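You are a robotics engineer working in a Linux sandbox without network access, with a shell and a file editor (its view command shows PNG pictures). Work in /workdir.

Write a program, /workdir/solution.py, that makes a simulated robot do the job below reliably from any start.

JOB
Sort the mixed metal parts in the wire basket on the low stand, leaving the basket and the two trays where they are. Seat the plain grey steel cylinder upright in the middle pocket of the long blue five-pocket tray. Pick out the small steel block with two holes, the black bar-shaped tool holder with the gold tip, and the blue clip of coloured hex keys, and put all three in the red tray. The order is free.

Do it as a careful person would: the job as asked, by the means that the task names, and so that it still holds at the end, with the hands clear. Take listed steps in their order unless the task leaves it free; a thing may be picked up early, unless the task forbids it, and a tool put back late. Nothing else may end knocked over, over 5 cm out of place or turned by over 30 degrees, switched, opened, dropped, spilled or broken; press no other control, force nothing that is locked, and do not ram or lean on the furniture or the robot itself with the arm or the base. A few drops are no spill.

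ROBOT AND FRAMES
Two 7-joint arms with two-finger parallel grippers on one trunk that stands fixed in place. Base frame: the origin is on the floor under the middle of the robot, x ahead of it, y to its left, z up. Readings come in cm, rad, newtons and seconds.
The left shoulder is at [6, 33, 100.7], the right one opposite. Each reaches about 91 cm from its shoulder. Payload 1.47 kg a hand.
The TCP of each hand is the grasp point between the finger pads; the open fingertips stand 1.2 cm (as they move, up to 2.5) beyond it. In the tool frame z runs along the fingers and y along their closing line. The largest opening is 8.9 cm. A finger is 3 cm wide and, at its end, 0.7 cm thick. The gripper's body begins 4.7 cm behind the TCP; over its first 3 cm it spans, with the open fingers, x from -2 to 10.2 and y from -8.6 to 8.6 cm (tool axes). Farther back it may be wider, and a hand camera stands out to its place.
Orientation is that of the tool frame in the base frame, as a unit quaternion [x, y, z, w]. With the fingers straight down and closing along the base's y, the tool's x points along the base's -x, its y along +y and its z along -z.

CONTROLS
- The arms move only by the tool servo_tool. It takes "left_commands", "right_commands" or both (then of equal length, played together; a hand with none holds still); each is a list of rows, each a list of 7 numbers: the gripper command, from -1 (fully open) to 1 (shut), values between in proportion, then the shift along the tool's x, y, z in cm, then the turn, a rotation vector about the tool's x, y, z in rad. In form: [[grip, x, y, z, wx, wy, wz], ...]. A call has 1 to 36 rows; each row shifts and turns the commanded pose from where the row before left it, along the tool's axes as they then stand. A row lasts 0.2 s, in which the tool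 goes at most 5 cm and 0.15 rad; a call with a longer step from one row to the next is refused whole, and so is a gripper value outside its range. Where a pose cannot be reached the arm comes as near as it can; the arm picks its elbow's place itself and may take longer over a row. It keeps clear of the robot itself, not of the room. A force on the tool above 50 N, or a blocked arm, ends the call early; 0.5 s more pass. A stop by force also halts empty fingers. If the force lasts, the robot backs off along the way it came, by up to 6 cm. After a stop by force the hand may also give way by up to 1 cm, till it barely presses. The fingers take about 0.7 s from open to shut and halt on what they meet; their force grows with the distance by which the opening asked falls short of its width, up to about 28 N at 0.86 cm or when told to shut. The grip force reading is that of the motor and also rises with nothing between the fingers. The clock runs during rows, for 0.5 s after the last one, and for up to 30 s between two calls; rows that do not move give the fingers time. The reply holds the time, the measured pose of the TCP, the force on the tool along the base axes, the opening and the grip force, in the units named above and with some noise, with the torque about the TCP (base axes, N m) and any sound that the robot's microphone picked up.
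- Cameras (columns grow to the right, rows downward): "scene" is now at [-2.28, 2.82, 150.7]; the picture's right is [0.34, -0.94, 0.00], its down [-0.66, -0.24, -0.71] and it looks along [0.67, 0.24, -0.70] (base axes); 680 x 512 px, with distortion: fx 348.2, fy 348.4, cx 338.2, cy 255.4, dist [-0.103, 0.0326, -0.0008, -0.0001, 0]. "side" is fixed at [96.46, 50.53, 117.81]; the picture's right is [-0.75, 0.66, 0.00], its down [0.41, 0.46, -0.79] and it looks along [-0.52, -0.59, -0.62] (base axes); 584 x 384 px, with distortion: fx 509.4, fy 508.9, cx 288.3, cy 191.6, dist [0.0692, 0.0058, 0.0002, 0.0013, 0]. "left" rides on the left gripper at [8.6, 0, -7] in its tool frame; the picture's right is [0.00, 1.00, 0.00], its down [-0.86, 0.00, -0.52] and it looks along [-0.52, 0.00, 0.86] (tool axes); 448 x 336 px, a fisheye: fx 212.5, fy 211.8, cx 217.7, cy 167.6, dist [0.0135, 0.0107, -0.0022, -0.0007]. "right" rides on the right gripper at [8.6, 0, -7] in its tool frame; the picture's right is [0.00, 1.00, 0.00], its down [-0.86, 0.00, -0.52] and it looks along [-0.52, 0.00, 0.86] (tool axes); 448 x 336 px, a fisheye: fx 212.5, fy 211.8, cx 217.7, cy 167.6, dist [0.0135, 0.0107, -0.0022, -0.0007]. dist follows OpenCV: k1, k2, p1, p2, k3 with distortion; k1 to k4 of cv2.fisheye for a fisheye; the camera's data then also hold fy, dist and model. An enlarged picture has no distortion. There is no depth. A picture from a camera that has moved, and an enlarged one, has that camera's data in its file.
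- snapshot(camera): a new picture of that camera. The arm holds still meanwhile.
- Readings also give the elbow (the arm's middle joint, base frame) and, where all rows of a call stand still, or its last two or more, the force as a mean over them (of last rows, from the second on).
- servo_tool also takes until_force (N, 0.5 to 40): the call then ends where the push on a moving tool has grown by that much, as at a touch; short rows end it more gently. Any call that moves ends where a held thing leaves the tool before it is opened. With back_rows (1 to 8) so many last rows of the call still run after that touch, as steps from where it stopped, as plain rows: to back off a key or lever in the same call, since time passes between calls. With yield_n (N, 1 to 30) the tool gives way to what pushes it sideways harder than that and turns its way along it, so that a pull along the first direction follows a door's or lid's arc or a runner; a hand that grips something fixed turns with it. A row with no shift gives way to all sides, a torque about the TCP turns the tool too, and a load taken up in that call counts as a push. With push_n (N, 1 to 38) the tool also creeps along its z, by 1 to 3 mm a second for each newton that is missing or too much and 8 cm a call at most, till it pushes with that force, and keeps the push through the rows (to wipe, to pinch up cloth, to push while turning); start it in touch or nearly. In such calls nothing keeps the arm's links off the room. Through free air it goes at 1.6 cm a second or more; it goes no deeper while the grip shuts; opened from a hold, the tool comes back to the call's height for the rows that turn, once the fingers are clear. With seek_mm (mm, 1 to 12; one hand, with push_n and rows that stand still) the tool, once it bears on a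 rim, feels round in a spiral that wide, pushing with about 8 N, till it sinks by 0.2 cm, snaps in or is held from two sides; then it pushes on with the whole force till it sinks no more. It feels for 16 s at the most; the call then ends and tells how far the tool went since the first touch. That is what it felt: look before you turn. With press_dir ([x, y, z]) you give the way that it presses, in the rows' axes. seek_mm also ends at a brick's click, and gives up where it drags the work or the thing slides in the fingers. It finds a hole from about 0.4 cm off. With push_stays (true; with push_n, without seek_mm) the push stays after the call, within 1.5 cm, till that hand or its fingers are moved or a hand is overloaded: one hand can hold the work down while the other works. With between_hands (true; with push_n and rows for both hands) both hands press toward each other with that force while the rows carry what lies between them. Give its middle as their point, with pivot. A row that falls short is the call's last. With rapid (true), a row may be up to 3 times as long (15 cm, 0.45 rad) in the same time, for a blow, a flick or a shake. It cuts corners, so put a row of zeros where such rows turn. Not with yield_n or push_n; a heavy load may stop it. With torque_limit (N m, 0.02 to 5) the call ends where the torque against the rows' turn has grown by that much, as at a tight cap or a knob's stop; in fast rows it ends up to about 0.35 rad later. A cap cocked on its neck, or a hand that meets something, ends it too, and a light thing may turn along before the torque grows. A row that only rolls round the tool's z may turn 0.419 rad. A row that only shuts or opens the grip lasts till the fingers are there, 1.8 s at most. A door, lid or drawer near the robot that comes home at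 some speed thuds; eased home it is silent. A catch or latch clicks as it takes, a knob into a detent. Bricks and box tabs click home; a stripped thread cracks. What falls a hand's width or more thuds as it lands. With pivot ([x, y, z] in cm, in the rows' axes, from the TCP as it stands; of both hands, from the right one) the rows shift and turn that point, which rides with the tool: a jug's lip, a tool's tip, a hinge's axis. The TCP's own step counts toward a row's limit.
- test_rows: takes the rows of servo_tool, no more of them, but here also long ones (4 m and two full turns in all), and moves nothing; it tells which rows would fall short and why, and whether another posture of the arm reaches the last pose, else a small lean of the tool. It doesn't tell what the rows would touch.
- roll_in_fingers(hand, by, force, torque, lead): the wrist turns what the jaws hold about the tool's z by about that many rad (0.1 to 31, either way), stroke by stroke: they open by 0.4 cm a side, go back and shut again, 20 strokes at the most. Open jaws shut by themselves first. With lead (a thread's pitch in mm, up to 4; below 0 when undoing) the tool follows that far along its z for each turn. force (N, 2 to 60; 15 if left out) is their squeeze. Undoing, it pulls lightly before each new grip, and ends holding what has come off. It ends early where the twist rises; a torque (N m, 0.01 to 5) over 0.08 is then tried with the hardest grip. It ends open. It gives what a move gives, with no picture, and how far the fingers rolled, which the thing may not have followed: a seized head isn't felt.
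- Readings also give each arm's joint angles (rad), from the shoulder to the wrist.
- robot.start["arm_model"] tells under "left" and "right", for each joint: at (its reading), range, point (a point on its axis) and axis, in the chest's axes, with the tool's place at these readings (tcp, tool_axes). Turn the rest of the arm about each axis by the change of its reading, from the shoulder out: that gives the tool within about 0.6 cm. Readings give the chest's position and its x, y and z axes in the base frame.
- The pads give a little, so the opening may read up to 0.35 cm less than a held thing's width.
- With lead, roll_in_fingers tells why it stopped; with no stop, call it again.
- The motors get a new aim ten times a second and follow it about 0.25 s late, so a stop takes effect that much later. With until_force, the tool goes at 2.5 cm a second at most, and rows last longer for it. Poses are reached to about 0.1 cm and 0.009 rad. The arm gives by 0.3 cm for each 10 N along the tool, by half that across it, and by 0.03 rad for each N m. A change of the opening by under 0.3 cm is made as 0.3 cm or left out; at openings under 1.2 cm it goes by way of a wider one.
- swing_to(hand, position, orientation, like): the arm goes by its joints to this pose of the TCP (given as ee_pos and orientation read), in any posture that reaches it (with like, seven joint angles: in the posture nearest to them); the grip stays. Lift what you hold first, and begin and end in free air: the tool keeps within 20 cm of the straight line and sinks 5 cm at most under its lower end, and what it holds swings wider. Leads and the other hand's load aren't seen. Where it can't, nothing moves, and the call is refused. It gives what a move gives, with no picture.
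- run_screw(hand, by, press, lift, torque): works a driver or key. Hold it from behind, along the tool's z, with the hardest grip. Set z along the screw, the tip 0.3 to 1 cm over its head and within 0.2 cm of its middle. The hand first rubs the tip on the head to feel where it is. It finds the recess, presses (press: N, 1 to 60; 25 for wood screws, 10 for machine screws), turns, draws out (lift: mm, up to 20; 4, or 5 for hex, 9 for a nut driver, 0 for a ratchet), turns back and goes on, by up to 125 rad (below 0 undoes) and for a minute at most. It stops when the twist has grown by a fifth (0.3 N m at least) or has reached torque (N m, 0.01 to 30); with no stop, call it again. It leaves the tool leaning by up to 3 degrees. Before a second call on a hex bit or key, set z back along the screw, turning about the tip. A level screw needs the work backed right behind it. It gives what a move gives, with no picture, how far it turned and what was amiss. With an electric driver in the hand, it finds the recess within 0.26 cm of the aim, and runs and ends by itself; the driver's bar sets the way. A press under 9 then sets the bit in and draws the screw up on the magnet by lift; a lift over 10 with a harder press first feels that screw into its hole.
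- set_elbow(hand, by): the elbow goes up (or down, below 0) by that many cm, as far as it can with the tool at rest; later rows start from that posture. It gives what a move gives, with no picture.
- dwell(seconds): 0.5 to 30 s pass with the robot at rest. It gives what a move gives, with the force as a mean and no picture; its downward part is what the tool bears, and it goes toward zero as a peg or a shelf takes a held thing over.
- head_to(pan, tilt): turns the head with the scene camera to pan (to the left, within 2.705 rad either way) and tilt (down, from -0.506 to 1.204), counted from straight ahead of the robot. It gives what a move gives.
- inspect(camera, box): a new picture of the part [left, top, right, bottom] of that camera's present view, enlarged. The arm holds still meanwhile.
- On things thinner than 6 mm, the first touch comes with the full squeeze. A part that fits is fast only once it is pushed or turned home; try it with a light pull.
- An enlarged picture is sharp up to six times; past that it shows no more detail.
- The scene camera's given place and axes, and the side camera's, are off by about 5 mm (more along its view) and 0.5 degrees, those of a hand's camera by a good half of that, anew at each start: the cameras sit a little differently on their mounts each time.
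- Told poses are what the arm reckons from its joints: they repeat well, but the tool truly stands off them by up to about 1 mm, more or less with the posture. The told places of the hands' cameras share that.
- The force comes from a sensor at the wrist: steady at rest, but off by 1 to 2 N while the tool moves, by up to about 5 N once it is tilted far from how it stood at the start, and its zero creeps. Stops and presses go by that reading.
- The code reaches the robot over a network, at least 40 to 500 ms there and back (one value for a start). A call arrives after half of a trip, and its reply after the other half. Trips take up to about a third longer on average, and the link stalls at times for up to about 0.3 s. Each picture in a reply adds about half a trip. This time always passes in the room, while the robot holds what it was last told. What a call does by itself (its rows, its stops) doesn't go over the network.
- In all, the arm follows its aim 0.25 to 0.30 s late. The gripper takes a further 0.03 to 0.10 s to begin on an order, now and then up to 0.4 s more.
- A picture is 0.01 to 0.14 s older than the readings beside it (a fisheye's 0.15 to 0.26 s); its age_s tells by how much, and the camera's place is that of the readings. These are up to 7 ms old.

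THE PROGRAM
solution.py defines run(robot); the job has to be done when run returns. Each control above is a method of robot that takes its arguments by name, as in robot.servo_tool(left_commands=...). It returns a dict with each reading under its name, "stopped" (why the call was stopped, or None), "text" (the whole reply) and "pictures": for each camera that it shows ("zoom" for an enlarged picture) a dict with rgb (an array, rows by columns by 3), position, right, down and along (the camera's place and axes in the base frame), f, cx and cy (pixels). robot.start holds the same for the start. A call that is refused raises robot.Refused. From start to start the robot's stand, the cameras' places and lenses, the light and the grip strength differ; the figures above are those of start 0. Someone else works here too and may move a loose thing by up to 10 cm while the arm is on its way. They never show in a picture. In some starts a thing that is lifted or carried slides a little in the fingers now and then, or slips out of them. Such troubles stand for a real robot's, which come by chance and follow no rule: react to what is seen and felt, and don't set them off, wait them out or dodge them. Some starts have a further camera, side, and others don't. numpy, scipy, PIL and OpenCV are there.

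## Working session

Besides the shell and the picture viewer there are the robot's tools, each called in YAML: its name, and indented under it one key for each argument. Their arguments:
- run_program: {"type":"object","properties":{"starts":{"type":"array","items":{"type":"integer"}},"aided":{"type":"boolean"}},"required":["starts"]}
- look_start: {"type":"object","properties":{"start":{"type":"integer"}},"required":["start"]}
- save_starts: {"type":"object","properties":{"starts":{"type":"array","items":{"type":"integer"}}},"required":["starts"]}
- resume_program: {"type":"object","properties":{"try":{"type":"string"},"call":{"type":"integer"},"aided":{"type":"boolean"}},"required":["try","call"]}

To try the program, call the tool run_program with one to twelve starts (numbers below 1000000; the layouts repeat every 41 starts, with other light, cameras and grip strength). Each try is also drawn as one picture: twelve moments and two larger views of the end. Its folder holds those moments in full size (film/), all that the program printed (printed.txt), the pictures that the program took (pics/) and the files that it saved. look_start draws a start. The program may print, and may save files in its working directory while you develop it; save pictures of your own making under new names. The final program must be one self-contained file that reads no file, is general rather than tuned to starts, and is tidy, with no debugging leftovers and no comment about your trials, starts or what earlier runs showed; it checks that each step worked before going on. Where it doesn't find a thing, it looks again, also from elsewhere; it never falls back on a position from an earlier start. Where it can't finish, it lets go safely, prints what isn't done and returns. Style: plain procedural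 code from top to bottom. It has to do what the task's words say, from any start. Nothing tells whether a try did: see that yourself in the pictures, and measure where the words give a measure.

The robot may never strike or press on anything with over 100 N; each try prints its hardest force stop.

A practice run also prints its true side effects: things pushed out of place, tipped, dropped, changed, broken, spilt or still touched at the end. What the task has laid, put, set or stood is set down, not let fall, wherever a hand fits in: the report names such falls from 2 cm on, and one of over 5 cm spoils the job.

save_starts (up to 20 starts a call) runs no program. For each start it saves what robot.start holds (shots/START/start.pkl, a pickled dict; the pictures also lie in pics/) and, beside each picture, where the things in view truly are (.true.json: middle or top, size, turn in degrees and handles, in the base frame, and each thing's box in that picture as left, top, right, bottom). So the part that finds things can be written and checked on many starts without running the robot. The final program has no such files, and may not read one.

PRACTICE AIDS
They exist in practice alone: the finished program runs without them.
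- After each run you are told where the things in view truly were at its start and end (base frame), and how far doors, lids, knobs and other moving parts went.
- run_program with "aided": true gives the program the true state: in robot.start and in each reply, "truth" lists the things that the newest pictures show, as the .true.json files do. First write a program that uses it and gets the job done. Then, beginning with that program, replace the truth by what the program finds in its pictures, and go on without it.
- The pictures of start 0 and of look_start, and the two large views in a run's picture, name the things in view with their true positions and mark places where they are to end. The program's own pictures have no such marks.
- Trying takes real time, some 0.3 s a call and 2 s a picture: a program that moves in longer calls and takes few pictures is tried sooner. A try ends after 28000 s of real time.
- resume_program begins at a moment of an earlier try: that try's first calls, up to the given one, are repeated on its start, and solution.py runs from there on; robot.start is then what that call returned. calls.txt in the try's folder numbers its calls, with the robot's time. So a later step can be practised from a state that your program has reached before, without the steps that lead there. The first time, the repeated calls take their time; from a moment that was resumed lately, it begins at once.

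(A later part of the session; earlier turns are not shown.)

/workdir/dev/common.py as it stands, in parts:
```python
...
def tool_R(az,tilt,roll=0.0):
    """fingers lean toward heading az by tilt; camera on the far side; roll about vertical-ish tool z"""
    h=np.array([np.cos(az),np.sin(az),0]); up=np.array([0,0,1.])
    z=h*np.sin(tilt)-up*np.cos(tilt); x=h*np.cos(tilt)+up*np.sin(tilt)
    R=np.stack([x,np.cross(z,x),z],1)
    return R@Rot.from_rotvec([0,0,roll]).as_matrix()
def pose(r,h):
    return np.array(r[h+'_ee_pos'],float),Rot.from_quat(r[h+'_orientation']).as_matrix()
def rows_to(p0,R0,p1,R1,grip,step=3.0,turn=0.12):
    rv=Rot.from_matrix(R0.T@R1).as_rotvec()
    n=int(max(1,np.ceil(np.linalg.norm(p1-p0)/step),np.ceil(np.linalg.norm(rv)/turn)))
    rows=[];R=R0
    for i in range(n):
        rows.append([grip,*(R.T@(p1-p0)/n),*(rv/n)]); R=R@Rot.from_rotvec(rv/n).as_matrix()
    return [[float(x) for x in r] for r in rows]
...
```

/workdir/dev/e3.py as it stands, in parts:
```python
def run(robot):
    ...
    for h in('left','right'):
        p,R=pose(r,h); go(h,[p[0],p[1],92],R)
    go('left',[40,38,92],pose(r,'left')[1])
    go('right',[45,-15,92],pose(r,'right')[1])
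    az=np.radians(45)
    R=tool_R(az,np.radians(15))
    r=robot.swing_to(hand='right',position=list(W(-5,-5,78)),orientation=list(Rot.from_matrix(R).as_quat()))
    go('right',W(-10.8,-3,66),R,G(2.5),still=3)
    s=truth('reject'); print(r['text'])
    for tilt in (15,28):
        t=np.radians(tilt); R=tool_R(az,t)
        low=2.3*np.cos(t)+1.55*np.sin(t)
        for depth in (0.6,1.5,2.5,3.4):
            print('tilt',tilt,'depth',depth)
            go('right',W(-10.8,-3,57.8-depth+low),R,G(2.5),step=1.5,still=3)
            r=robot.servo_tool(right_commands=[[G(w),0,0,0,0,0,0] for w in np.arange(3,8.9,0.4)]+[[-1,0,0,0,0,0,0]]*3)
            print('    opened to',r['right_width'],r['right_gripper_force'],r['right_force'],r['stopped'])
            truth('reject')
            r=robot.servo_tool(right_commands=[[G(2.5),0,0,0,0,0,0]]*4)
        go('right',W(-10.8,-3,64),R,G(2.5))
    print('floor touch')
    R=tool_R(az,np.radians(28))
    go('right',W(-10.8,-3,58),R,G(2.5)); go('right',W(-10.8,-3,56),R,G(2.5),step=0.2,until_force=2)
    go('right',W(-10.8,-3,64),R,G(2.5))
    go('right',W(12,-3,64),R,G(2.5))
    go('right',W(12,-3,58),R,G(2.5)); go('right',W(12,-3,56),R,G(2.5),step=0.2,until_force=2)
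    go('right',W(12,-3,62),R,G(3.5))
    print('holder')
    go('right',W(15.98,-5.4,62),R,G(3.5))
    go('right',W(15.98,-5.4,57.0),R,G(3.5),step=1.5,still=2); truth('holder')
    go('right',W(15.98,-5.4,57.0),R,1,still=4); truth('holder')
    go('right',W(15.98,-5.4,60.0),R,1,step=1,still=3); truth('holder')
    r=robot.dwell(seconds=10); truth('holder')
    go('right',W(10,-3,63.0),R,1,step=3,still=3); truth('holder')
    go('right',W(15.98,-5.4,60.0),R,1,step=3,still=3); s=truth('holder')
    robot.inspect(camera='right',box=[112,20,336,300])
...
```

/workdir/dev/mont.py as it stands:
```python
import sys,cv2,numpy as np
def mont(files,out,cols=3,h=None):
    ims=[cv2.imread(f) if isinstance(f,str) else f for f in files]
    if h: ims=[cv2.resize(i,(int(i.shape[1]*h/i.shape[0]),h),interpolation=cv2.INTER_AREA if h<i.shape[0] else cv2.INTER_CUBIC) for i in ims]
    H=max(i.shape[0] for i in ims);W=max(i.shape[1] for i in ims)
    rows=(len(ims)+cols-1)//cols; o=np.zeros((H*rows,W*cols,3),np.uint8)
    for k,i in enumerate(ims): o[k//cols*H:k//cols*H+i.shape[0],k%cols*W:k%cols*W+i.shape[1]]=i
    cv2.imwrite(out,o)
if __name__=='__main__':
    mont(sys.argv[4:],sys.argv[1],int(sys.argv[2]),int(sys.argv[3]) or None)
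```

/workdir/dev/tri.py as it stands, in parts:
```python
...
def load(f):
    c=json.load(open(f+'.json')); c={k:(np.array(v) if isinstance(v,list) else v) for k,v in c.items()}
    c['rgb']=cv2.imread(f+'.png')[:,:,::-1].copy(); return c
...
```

View /workdir/tmp/a.png

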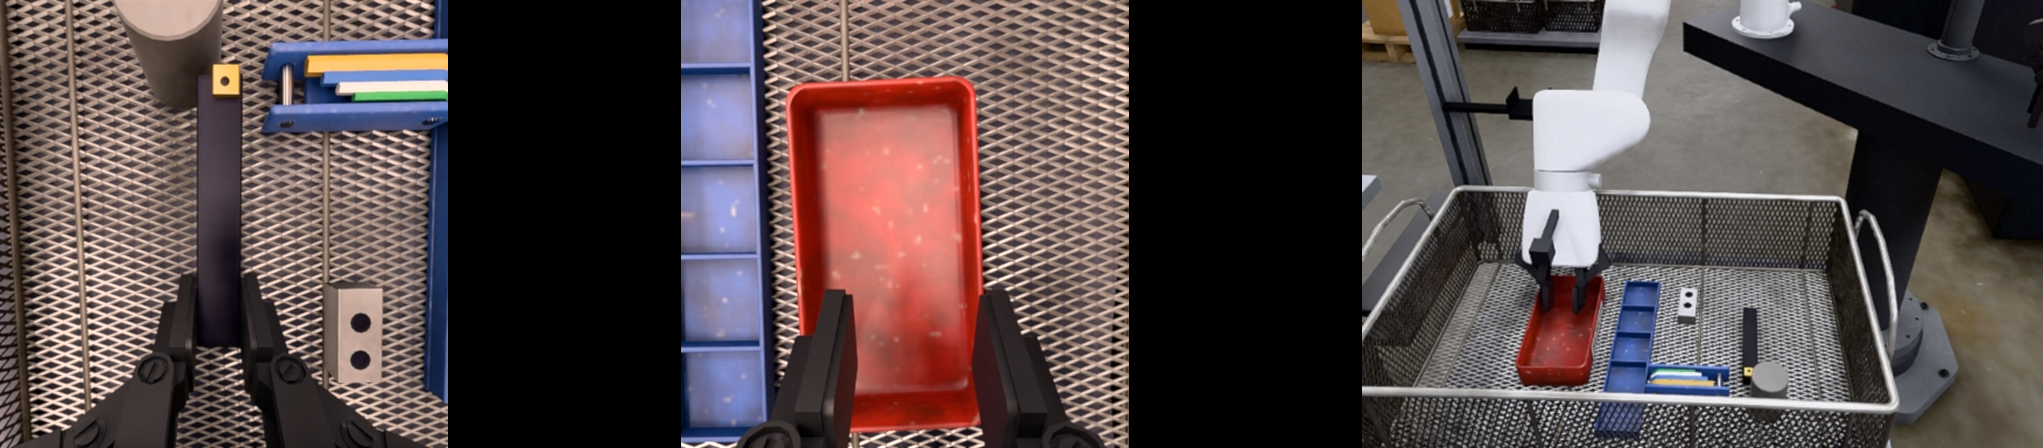

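```bash
cd /workdir
cat > dev/exp.py <<'E'
U=np.array([-1,1,0])/2**.5;V=np.array([1,1,0])/2**.5
def G(w): return float(np.clip(1-2*w/8.9,-1,1))
class X:
    def __init__(s,robot):
        s.robot=robot; s.r=robot.start
        t=s.things(robot.start); s.C=np.array(t['bright parts basket']['centre'])*[1,1,0]
        s.C=min([np.array(c+(0,)) for c in((66.96,3.07),(74.03,-4.0),(74.03,3.07),(70.495,-0.465))],key=lambda c:np.linalg.norm(c-s.C))
    def things(s,r):
        T=r['truth']; T=T['things'] if isinstance(T,dict) else T
        return {t['name']:t for t in T}
    def W(s,u,v,z): return s.C+U*u+V*v+[0,0,z]
    def go(s,h,p,R,grip=-1,step=3,still=0,quiet=False,**kw):
        p0,R0=pose(s.r,h); rows=rows_to(p0,R0,np.array(p,float),R,grip,step)+[[grip,0,0,0,0,0,0]]*still
        for i in range(0,len(rows),36):
            s.r=r=s.robot.servo_tool(**{h+'_commands':rows[i:i+36]},**kw)
            if r['stopped']: break
        p1,R1=pose(r,h)
        if not quiet or r['stopped']: print('err',(p1-p).round(2),np.degrees(Rot.from_matrix(R1@R.T).as_rotvec()).round(1),'uvz',round((p1-s.C)@U,2),round((p1-s.C)@V,2),p1[2],'F',r[h+'_force'],'w',r[h+'_width'],r[h+'_gripper_force'],(r['stopped'] or '')[:60])
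    def truth(s,h,*names):
        z=s.robot.snapshot(camera=h)
        for n,t in s.things(z).items():
            if any(m in n for m in names):
                c=np.array(t.get('centre',t.get('top'))); print('   ',n,round((c-s.C)@U,2),round((c-s.C)@V,2),c[2],t['yaw'],t.get('tilt'))
        return z
    def park(s):
        for h in('left','right'):
            p,R=pose(s.r,h); s.go(h,[p[0],p[1],92],R,quiet=True)
        s.go('left',[42,30,92],pose(s.r,'left')[1],quiet=True)
        s.go('right',[42,-25,92],pose(s.r,'right')[1],quiet=True)
    def swing(s,h,p,R,**kw):
        s.r=s.robot.swing_to(hand=h,position=[float(x) for x in p],orientation=list(Rot.from_matrix(R).as_quat()),**kw); print(h,s.r[h+'_joint angles'])
E
cat > dev/e4.py <<'E'
def run(robot):
    x=X(robot); x.park(); W=x.W
    t=np.radians(28); R=tool_R(np.radians(45),t); h='right'
    x.swing(h,W(-5,-5,78),R)
    x.go(h,W(-10.8,-0.5,66),R,G(2.5),still=3,quiet=True)
    for depth in (0.6,1.5,2.5,3.3):
        print('depth',depth); z=57.8-depth+2.96
        x.go(h,W(-10.8,-0.5,z),R,G(2.5),step=1.5,quiet=True)
        a=2.9 if depth<1 else 2.4
        for sg in (1,-1):
            x.go(h,W(-10.8+a*sg,-0.5,z),R,G(2.5),step=.5); x.truth(h,'reject')
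    x.go(h,W(-11.2,-0.5,z),R,G(2.5),step=.5,quiet=True)
    x.go(h,W(-11.2,-5.9,z),R,G(2.5),step=.3,until_force=3); x.truth(h,'reject','basket')
    x.go(h,W(-11.2,-3,z),R,G(2.5),quiet=True)
    x.go(h,W(-11.2,-3,78),R,G(2.5),quiet=True)
    x.go(h,[42,-25,88],R,G(2.5),quiet=True)
    h='left'; R=tool_R(np.radians(-45),np.radians(8))
    x.swing(h,W(9,3,78),R)
    x.go(h,W(9,5.97,64),R,G(5),quiet=True)
    x.go(h,W(9,5.97,57.2),R,G(5),until_force=3)
    x.go(h,W(9,5.97,57.2),R,1,still=4)
    x.go(h,W(9.5,5.97,60),R,1,step=1,still=3); x.truth(h,'hex')
    robot.inspect(camera=h,box=[112,60,336,284])
    x.go(h,W(9.5,5.97,56.5),R,1,step=.3,until_force=1.5); x.truth(h,'hex')
    x.go(h,pose(x.r,h)[0],R,G(4.5),still=4)
    x.go(h,W(9.5,5.97,66),R,G(4.5),quiet=True)
    print('cyl')
    t=np.radians(25); R=tool_R(np.radians(0),t)
    P=W(16.97,8.0,59.6)-np.array([.8,0,0])
    x.go(h,P+[-1,-2,6],R,G(6.5),quiet=True,until_force=4)
    x.go(h,P+[0,0,4],R,G(6.5),until_force=4)
    x.go(h,P,R,G(6.5),until_force=3); x.truth(h,'blank')
    x.go(h,P,R,1,still=4); x.truth(h,'blank')
    x.go(h,P+[0,0,4],R,1,step=1,still=3); x.truth(h,'blank')
    R=tool_R(np.radians(-25),t); d=np.array([np.cos(-.436),np.sin(-.436),0])
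    Q=W(-.93,.41,60.0)-.8*d
    x.go(h,Q+[0,0,3.6],R,1,step=2,still=3); x.truth(h,'blank','pocket')
    x.go(h,Q+[0,0,1.6],R,1,step=1,still=3); x.truth(h,'blank')
    robot.inspect(camera=h,box=[132,100,302,270])
    x.go(h,Q+[0,0,-.4],R,1,step=.2,until_force=4); x.truth(h,'blank','pocket')
    x.r=robot.servo_tool(left_commands=[[1,0,0,0,0,0,0]]*4,push_n=6,seek_mm=4,press_dir=[float(a) for a in R.T@[0,0,-1]]); print(x.r['text']); x.truth(h,'blank','pocket')
    robot.inspect(camera=h,box=[132,100,302,270])
    x.go(h,pose(x.r,h)[0],R,G(5.8),still=4); x.truth(h,'blank','pocket')
    x.go(h,pose(x.r,h)[0]+[0,0,8],R,G(5.8)); x.truth(h,'blank','pocket')
E
cat dev/common.py dev/exp.py dev/e4.py > solution.py
```

```text
(no output)
```

run_program:
  starts: [0]
  aided: true

```text
start 0: the program ran to its end; ended at 109 s after 65 calls; force stops 0; side effects: none; picture: runs/007_start0/film.png
truly, at the start (base frame, cm): steel blank middle [60.6, 20.7, 56.8], turned 135.0 degrees; blue tray third pocket top [67.9, 2.7, 54.2], turned -135.0 degrees; spare chuck jaw middle [56.4, 2.3, 54.7], turned 135.0 degrees; reject tray middle [75.0, -4.2, 55.8], turned -135.0 degrees; turning tool holder middle [55.0, 13.7, 55.0], turned 135.0 degrees; hex key set middle [66.2, 12.3, 55.2], turned 135.0 degrees; bright parts basket middle [67.0, 3.1, 64.1], turned 135.0 degrees; pocket tray middle [67.9, 2.7, 54.6], turned -135.0 degrees; stand mat middle [64.7, 9.9, 52.7], its own corners [[102.7, 5.3, 53.1], [62.6, 44.7, 48.4], [29.8, 11.5, 47.6], [69.1, -27.8, 53.1]], 96% lying open
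truly, at the end (base frame, cm): steel blank middle [67.9, 2.9, 57.2], turned 110.0 degrees; blue tray third pocket top [67.9, 2.8, 54.2], turned -136.0 degrees; spare chuck jaw middle [56.4, 2.5, 54.7], turned 135.0 degrees; reject tray middle [75.1, -5.1, 55.8], turned -135.0 degrees; turning tool holder middle [55.0, 13.8, 55.0], turned 135.0 degrees; hex key set middle [65.8, 12.7, 55.2], turned 135.0 degrees; bright parts basket middle [67.0, 3.2, 64.1], turned 135.0 degrees; pocket tray middle [67.9, 2.8, 54.6], turned -136.0 degrees; stand mat middle [64.7, 9.9, 52.8], its own corners [[102.7, 5.3, 53.1], [62.6, 44.7, 48.4], [29.8, 11.5, 47.6], [69.1, -27.8, 53.1]], 96% lying open
1, 0.2] w 6.44 0.0 
    steel blank 17.03 8.04 56.8 135.0 0
err [-0.04 -0.03  0.02] [-0.1  0.   0.1] uvz 17.54 7.39 59.62 F [-1.0, 0.8, 0.2] w 4.47 27.8 
    steel blank 16.96 7.97 56.8 135.0 0
err [ 0.01 -0.03 -0.07] [0.1 0.2 0.1] uvz 17.51 7.42 63.53 F [-0.3, 0.1, -7.2] w 4.47 28.0 
    steel blank 16.96 7.97 60.8 135.0 0
err [-0.01  0.05  0.  ] [-0.2 -0.3 -0.2] uvz -0.13 0.16 63.6 F [-0.2, -0.1, -7.1] w 4.47 28.2 
    steel blank -0.86 0.47 60.8 110.0 0
    blue tray third pocket -0.93 0.4 54.2 -135.0 None
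    pocket tray -0.93 0.4 54.6 -135.0 0
err [0.02 0.01 0.02] [0.2 0.1 0.3] uvz -0.18 0.16 61.62 F [-0.2, 0.1, -7.2] w 4.47 27.7 
    steel blank -0.93 0.4 58.8 110.0 0
err [ 0.01 -0.05  0.43] [0.1 0.2 0.3] uvz -0.22 0.11 60.03 F [-0.6, -0.5, -5.9] w 4.47 27.6 stopped in row 11 (left hand): the force on the tool changed
    steel blank -0.93 0.4 57.2 110.0 0
    blue tray third pocket -0.93 0.4 54.2 -135.0 None
    pocket tray -0.93 0.4 54.6 -135.0 0
time: 104.6
left_ee_pos: [67.2, 3.09, 60.03]
left_orientation: [0.953, -0.21, 0.212, 0.049]
left_force: [-0.5, -2.3, -0.2]
left_mean force: [-0.53, -0.03, -1.21]
left_ft_torque: [0.03, -0.01, -0.01]
left_width: 4.47
left_gripper_force: 27.7
left_joint angles: [0.737, 1.237, -0.255, 1.407, 1.054, 0.15, -0.75]
left_elbow: [28.61, 14.29, 105.49]
right_ee_pos: [41.94, -25.02, 87.91]
right_orientation: [0.896, 0.372, 0.225, -0.091]
right_force: [0.3, 0.1, -0.2]
right_mean force: [0.26, 0.16, -0.12]
right_ft_torque: [0.01, 0.03, 0.0]
right_width: 2.49
right_gripper_force: 0.1
right_joint angles: [0.469, -0.431, -0.335, 2.866, 0.489, 0.321, -1.089]
right_elbow: [-0.1, -37.99, 129.4]
left joints allow a turn about the tool's z of: [3.84, -3.84]
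the left tool went since the first touch: [-0.06, 0.1, 0.0]
chest position: [-0.01, -0.01, 100.7]
chest axes: [[1.0, 0.0, 0.0], [0.0, 1.0, 0.0], [0.0, 0.0, 1.0]]
head pan, tilt: [0.342, 0.778]
    steel blank -0.86 0.47 57.2 110.0 0
    blue tray third pocket -1.07 0.4 54.2 -136.0 None
    pocket tray -1.07 0.4 54.6 -136.0 0
err [ 0.08  0.09 -0.2 ] [ 0.3  0.2 -0.3] uvz -0.15 0.3 59.83 F [-0.4, 0.1, 0.4] w 5.77 0.1 
    steel blank -0.78 0.54 57.2 110.0 0
    blue tray third pocket -0.86 0.47 54.2 -136.0 None
    pocket tray -0.86 0.47 54.6 -136.0 0
err [-0.02 -0.01  0.03] [-0.1 -0.1 -0.1] uvz -0.14 0.28 67.86 F [-0.3, 0.0, 0.0] w 5.77 0.0 
    steel blank -0.78 0.54 57.2 110.0 0
    blue tray third pocket -0.86 0.47 54.2 -136.0 None
    pocket tray -0.86 0.47 54.6 -136.0 0
```

```bash
cd /workdir; R=$(ls -d runs/* | tail -1); echo $R; grep -v '^left_\|^chest\|^head\|^right_\|joints allow' $R/printed.txt | cut -c1-250 | head -48; python3 dev/mont.py tmp/a.png 3 448 $R/pics/*zoom.png
```

```text
runs/007_start0
right [0.74, 0.757, -0.34, 1.7, 1.031, 0.403, -1.147]
depth 0.6
err [-0.09  0.03 -0.08] [-0.1  0.   0. ] uvz -7.81 -0.54 60.08 F [0.3, 0.0, -0.1] w 2.49 0.0 
    reject tray -10.05 0.47 55.8 -136.0 0
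err [0.03 0.03 0.03] [-0.1  0.   0. ] uvz -13.7 -0.46 60.19 F [-0.1, 0.2, -0.1] w 2.49 0.0 
    reject tray -11.46 0.33 55.8 -133.0 0
depth 1.5
err [-0.03  0.14  0.04] [ 0.1 -0.  -0. ] uvz -8.28 -0.42 59.3 F [0.2, 0.0, 0.2] w 2.49 0.0 
    reject tray -9.84 0.26 55.8 -135.0 0
err [ 0.01 -0.11 -0.01] [ 0.1 -0.  -0. ] uvz -13.29 -0.57 59.25 F [0.2, 0.2, 0.0] w 2.49 0.1 
    reject tray -11.75 0.19 55.8 -134.0 0
depth 2.5
err [ 0.02  0.05 -0.04] [ 0.1 -0.  -0. ] uvz -8.38 -0.45 58.22 F [0.4, 0.0, -0.1] w 2.49 0.1 
    reject tray -9.91 0.05 55.8 -136.0 0
err [-0.   -0.02  0.02] [-0.1  0.  -0.1] uvz -13.22 -0.52 58.28 F [-0.2, 0.2, 0.0] w 2.44 0.0 
    reject tray -11.67 -0.02 55.8 -134.0 0
depth 3.3
err [-0.04 -0.01  0.08] [0.  0.1 0.1] uvz -8.38 -0.53 57.54 F [0.2, 0.1, 0.1] w 2.49 0.1 
    reject tray -9.91 0.05 55.8 -136.0 0
err [-0.02 -0.03 -0.03] [0.  0.1 0.1] uvz -13.21 -0.54 57.43 F [-0.2, 0.4, 0.4] w 2.44 0.1 
    reject tray -11.6 -0.09 55.8 -135.0 0
err [ 0.04  0.1  -0.11] [-0.  -0.  -0.6] uvz -11.16 -5.8 57.35 F [0.1, 0.0, 0.2] w 2.49 0.0 
    reject tray -11.6 -0.09 55.8 -135.0 0
    bright parts basket 0.06 -0.02 64.1 135.0 0
left [0.874, 0.731, -0.616, 1.744, 0.684, 0.754, -0.878]
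err [ 0.05 -0.05 -0.02] [-0.1 -0.   0.5] uvz 8.93 5.98 57.18 F [-0.1, 0.2, 0.3] w 4.99 0.0 
err [ 0.01  0.02 -0.01] [-0.1 -0.2 -0.4] uvz 9.01 6.0 57.19 F [0.2, -0.5, 0.3] w 3.6 28.5 
err [-0.06  0.    0.  ] [0.3 0.  0.1] uvz 9.55 5.93 60.0 F [0.0, 0.1, -1.6] w 3.6 27.5 
    hex key set 7.7 5.92 58.0 135.0 1
err [-0.08 -0.02  0.73] [-0.   0.1  0.1] uvz 9.55 5.9 57.23 F [0.0, 0.0, -1.6] w 3.6 28.1 stopped in row 12 (left hand): the force on the tool changed
    hex key set 7.63 5.85 55.3 135.0 0
err [ 0.04 -0.01 -0.01] [-0.   0.1  0.1] uvz 9.51 5.92 57.22 F [-0.2, 0.0, 0.2] w 4.55 0.0 
cyl
err [ 0.02 -0.05  0.01] [ 0.   0.  -0.2] uvz 17.49 7.42 63.61 F [-0.3, 0.1, 0.1] w 6.44 0.0 
err [-0.03  0.07  0.  ] [-0.1 -0.3  0.1] uvz 17.61 7.47 59.6 F [-0.3, 0.1, 0.2] w 6.44 0.0 
    steel blank 17.03 8.04 56.8 135.0 0
err [-0.04 -0.03  0.02] [-0.1  0.   0.1] uvz 17.54 7.39 59.62 F [-1.0, 0.8, 0.2] w 4.47 27.8 
    steel blank 16.96 7.97 56.8 135.0 0
err [ 0.01 -0.03 -0.07] [0.1 0.2 0.1] uvz 17.51 7.42 63.53 F [-0.3, 0.1, -7.2] w 4.47 28.0 
    steel blank 16.96 7.97 60.8 135.0 0
err [-0.01  0.05  0.  ] [-0.2 -0.3 -0.2] uvz -0.13 0.16 63.6 F [-0.2, -0.1, -7.1] w 4.47 28.2 
    steel blank -0.86 0.47 60.8 110.0 0
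    blue tray third pocket -0.93 0.4 54.2 -135.0 None
    pocket tray -0.93 0.4 54.6 -135.0 0
err [0.02 0.01 0.02] [0.2 0.1 0.3] uvz -0.18 0.16 61.62 F [-0.2, 0.1, -7.2] w 4.47 27.7 
    steel blank -0.93 0.4 58.8 110.0 0
err [ 0.01 -0.05  0.43] [0.1 0.2 0.3] uvz -0.22 0.11 60.03 F [-0.6, -0.5, -5.9] w 4.47 27.6 stopped in row 11 (left hand): the force on the tool changed
    steel blank -0.93 0.4 57.2 110.0 0
```

View /workdir/tmp/a.png

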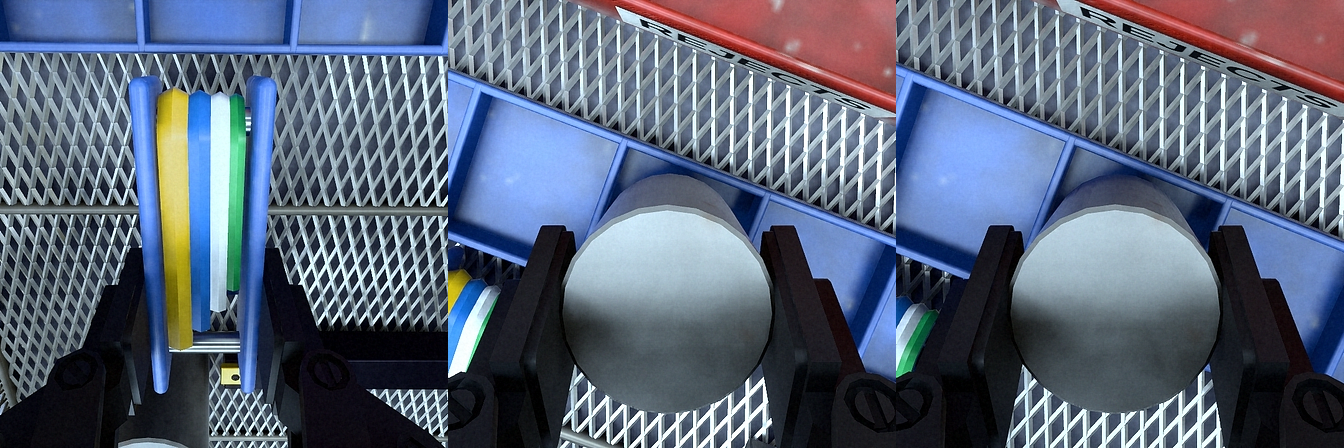

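```bash
cd /workdir
ls runs/006_start0/pics | head -8; python3 - <<'E'
import json,glob
for f in sorted(glob.glob('runs/006_start0/pics/*.true.json')):
    d=json.load(open(f)); print(f[-22:],d['time_s'],[(t['centre'],t['yaw']) for t in d['things'] if 'basket' in t['name']])
E
python3 dev/mont.py tmp/a.png 4 300 runs/006_start0/film/*.png
```

```text
000_left.json
000_left.png
000_right.json
000_right.png
000_scene.json
000_scene.png
000_side.json
000_side.png
```

```bash
cd /workdir; python3 - <<'E'
s=open('dev/e3.py').read()
s=s.replace("truth('reject')","truth('reject','basket')")
s=s[:s.index("    print('holder')")]
s=s.replace("    go('right',W(12,-3,64),R,G(2.5))","    truth('basket'); go('right',W(12,-3,64),R,G(2.5)); truth('basket')")
s+='''    truth('basket')
    print('small moves')
    for k in range(6):
        r=robot.servo_tool(right_commands=[[G(3.5),0,0,0,0,0,0]]*1); print(r['right_ee_pos'],r['right_orientation'],r['time'])
    for k in range(3):
        r=robot.dwell(seconds=0.5); print('dwell',r['right_ee_pos'],r['right_orientation'])
    for k in range(3):
        r=robot.snapshot(camera='right'); print('snap',r['right_ee_pos'],r['right_orientation'],r['pictures']['right']['position'],r['pictures']['right']['right'])
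    for k in range(8):
        r=robot.servo_tool(right_commands=[[G(3.5),0,0.05,0,0,0,0]]*1); print('y.05',r['right_ee_pos'],r['right_orientation'])
    for k in range(8):
        r=robot.servo_tool(right_commands=[[G(3.5),0,2*(-1)**k,0,0,0,0]]*1); print('y2',r['right_ee_pos'],r['right_orientation'])
'''
open('dev/e5.py','w').write(s)
E
cat dev/common.py dev/e5.py > solution.py
```

```text
(no output)
```

run_program:
  starts: [0]
  aided: true

```text
start 0: the program crashed; ended at 169 s after 61 calls; force stops 0; side effects: none; picture: runs/008_start0/film.png
truly, at the start (base frame, cm): steel blank middle [60.6, 20.7, 56.8], turned 135.0 degrees; blue tray third pocket top [67.9, 2.7, 54.2], turned -135.0 degrees; spare chuck jaw middle [56.4, 2.3, 54.7], turned 135.0 degrees; reject tray middle [75.0, -4.2, 55.8], turned -135.0 degrees; turning tool holder middle [55.0, 13.7, 55.0], turned 135.0 degrees; hex key set middle [66.2, 12.3, 55.2], turned 135.0 degrees; bright parts basket middle [67.0, 3.1, 64.1], turned 135.0 degrees; pocket tray middle [67.9, 2.7, 54.6], turned -135.0 degrees; stand mat middle [64.7, 9.9, 52.7], its own corners [[102.7, 5.3, 53.1], [62.6, 44.7, 48.4], [29.8, 11.5, 47.6], [69.1, -27.8, 53.1]], 96% lying open
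truly, at the end (base frame, cm): steel blank middle [60.4, 21.3, 56.8], turned 136.0 degrees; blue tray third pocket top [68.0, 3.4, 54.2], turned -135.0 degrees; spare chuck jaw middle [56.4, 2.9, 54.7], turned 136.0 degrees; reject tray middle [73.3, -5.8, 55.8], turned -135.0 degrees; turning tool holder middle [54.9, 14.3, 55.0], turned 136.0 degrees; hex key set middle [66.2, 12.9, 55.2], turned 135.0 degrees; stand mat middle [64.7, 9.9, 52.8], its own corners [[102.7, 5.3, 53.1], [62.4, 44.7, 48.4], [29.7, 11.5, 47.6], [69.1, -27.8, 53.1]], 96% lying open; bright parts basket middle [67.0, 3.7, 64.1], turned 136.0 degrees; pocket tray middle [68.0, 3.4, 54.6], turned -135.0 degrees
ne
    reject tray -10.76 -1.79 55.8 -135.0 0 [53.8, 57.8]
    bright parts basket 0.42 0.47 64.1 136.0 0 [53.3, 74.9]
err [ 0.09 -0.01 -0.01] uvz -10.88 -2.94 63.99 F [0.5, 0.2, 0.1] T [-0.02, 0.06, 0.0] w 2.52 0.1 None
floor touch
err [0.01 0.03 0.06] uvz -10.79 -2.97 58.06 F [0.2, 0.1, -0.3] T [0.0, 0.02, 0.0] w 2.52 0.0 None
err [-0.06 -0.01  1.15] uvz -10.77 -3.05 57.15 F [0.3, 0.3, 0.8] T [-0.03, 0.02, -0.01] w 2.52 0.0 stopped in row 7 (right hand): the force on the tool changed by as much as was asked; the commanded pose now lies on the row's line, as far along as the tool got
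err [-0.03  0.05  0.03] uvz -10.75 -2.98 64.03 F [0.3, 0.2, 0.2] T [-0.02, 0.03, -0.01] w 2.52 0.1 None
    bright parts basket 0.49 0.54 64.1 136.0 0 [53.3, 74.9]
err [ 0.09  0.02 -0.03] uvz 11.95 -2.93 63.97 F [0.2, 0.7, 0.0] T [-0.07, 0.03, -0.03] w 2.52 0.1 None
    bright parts basket 0.49 0.54 64.1 136.0 0 [53.3, 74.9]
err [ 0.09 -0.01  0.1 ] uvz 11.93 -2.95 58.1 F [0.2, 0.7, 0.6] T [-0.1, 0.03, -0.04] w 2.52 0.1 None
err [0.01 0.01 0.76] uvz 12.0 -2.99 56.76 F [0.2, 0.2, 0.2] T [-0.04, 0.02, -0.02] w 2.52 0.1 stopped in row 8 (right hand): the force on the tool changed by as much as was asked; the commanded pose now lies on the row's line, as far along as the tool got
err [-0.1  -0.   -0.01] uvz 12.07 -3.08 61.99 F [0.2, 0.3, 0.4] T [-0.04, 0.03, -0.01] w 3.51 0.1 None
    bright parts basket 0.42 0.47 64.1 136.0 0 [53.3, 74.9]
small moves
[56.26, 9.43, 61.99] [0.897, 0.372, 0.222, -0.09] 161.6
[56.26, 9.43, 61.99] [0.897, 0.372, 0.222, -0.09] 162.4
[56.26, 9.43, 61.99] [0.897, 0.372, 0.222, -0.09] 163.2
[56.26, 9.43, 61.99] [0.897, 0.372, 0.222, -0.09] 164.1
[56.26, 9.43, 61.99] [0.897, 0.372, 0.222, -0.09] 164.9
[56.26, 9.43, 61.99] [0.897, 0.372, 0.222, -0.09] 165.8
dwell [56.26, 9.43, 61.99] [0.897, 0.372, 0.222, -0.09]
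dwell [56.26, 9.43, 61.99] [0.897, 0.372, 0.222, -0.09]
dwell [56.26, 9.43, 61.99] [0.897, 0.372, 0.222, -0.09]
Traceback (most recent call last):
  File "solution.py", line 107, in run
    r=robot.snapshot(camera='right'); print('snap',r['right_ee_pos'],r['right_orientation'],r['pictures']['right']['position'],r['pictures']['right']['right'])
                                                   ~^^^^^^^^^^^^^^^^
KeyError: 'right_ee_pos'
```

```bash
cd /workdir; R=$(ls -d runs/* | tail -1); echo $R; grep 'basket\|depth\|touch' $R/printed.txt | cut -c1-80
```

```text
runs/008_start0
    bright parts basket -0.01 0.05 64.1 135.0 0 [53.3, 74.9]
tilt 15 depth 0.6
    bright parts basket -0.01 0.05 64.1 135.0 0 [53.3, 74.9]
tilt 15 depth 1.5
    bright parts basket -0.01 0.05 64.1 135.0 0 [53.3, 74.9]
tilt 15 depth 2.5
    bright parts basket 0.21 0.26 64.1 135.0 0 [53.3, 74.9]
tilt 15 depth 3.4
    bright parts basket 0.42 0.47 64.1 136.0 0 [53.3, 74.9]
tilt 28 depth 0.6
    bright parts basket 0.42 0.47 64.1 136.0 0 [53.3, 74.9]
tilt 28 depth 1.5
    bright parts basket 0.42 0.47 64.1 136.0 0 [53.3, 74.9]
tilt 28 depth 2.5
    bright parts basket 0.42 0.47 64.1 136.0 0 [53.3, 74.9]
tilt 28 depth 3.4
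    bright parts basket 0.42 0.47 64.1 136.0 0 [53.3, 74.9]
floor touch
    bright parts basket 0.49 0.54 64.1 136.0 0 [53.3, 74.9]
    bright parts basket 0.49 0.54 64.1 136.0 0 [53.3, 74.9]
    bright parts basket 0.42 0.47 64.1 136.0 0 [53.3, 74.9]
```

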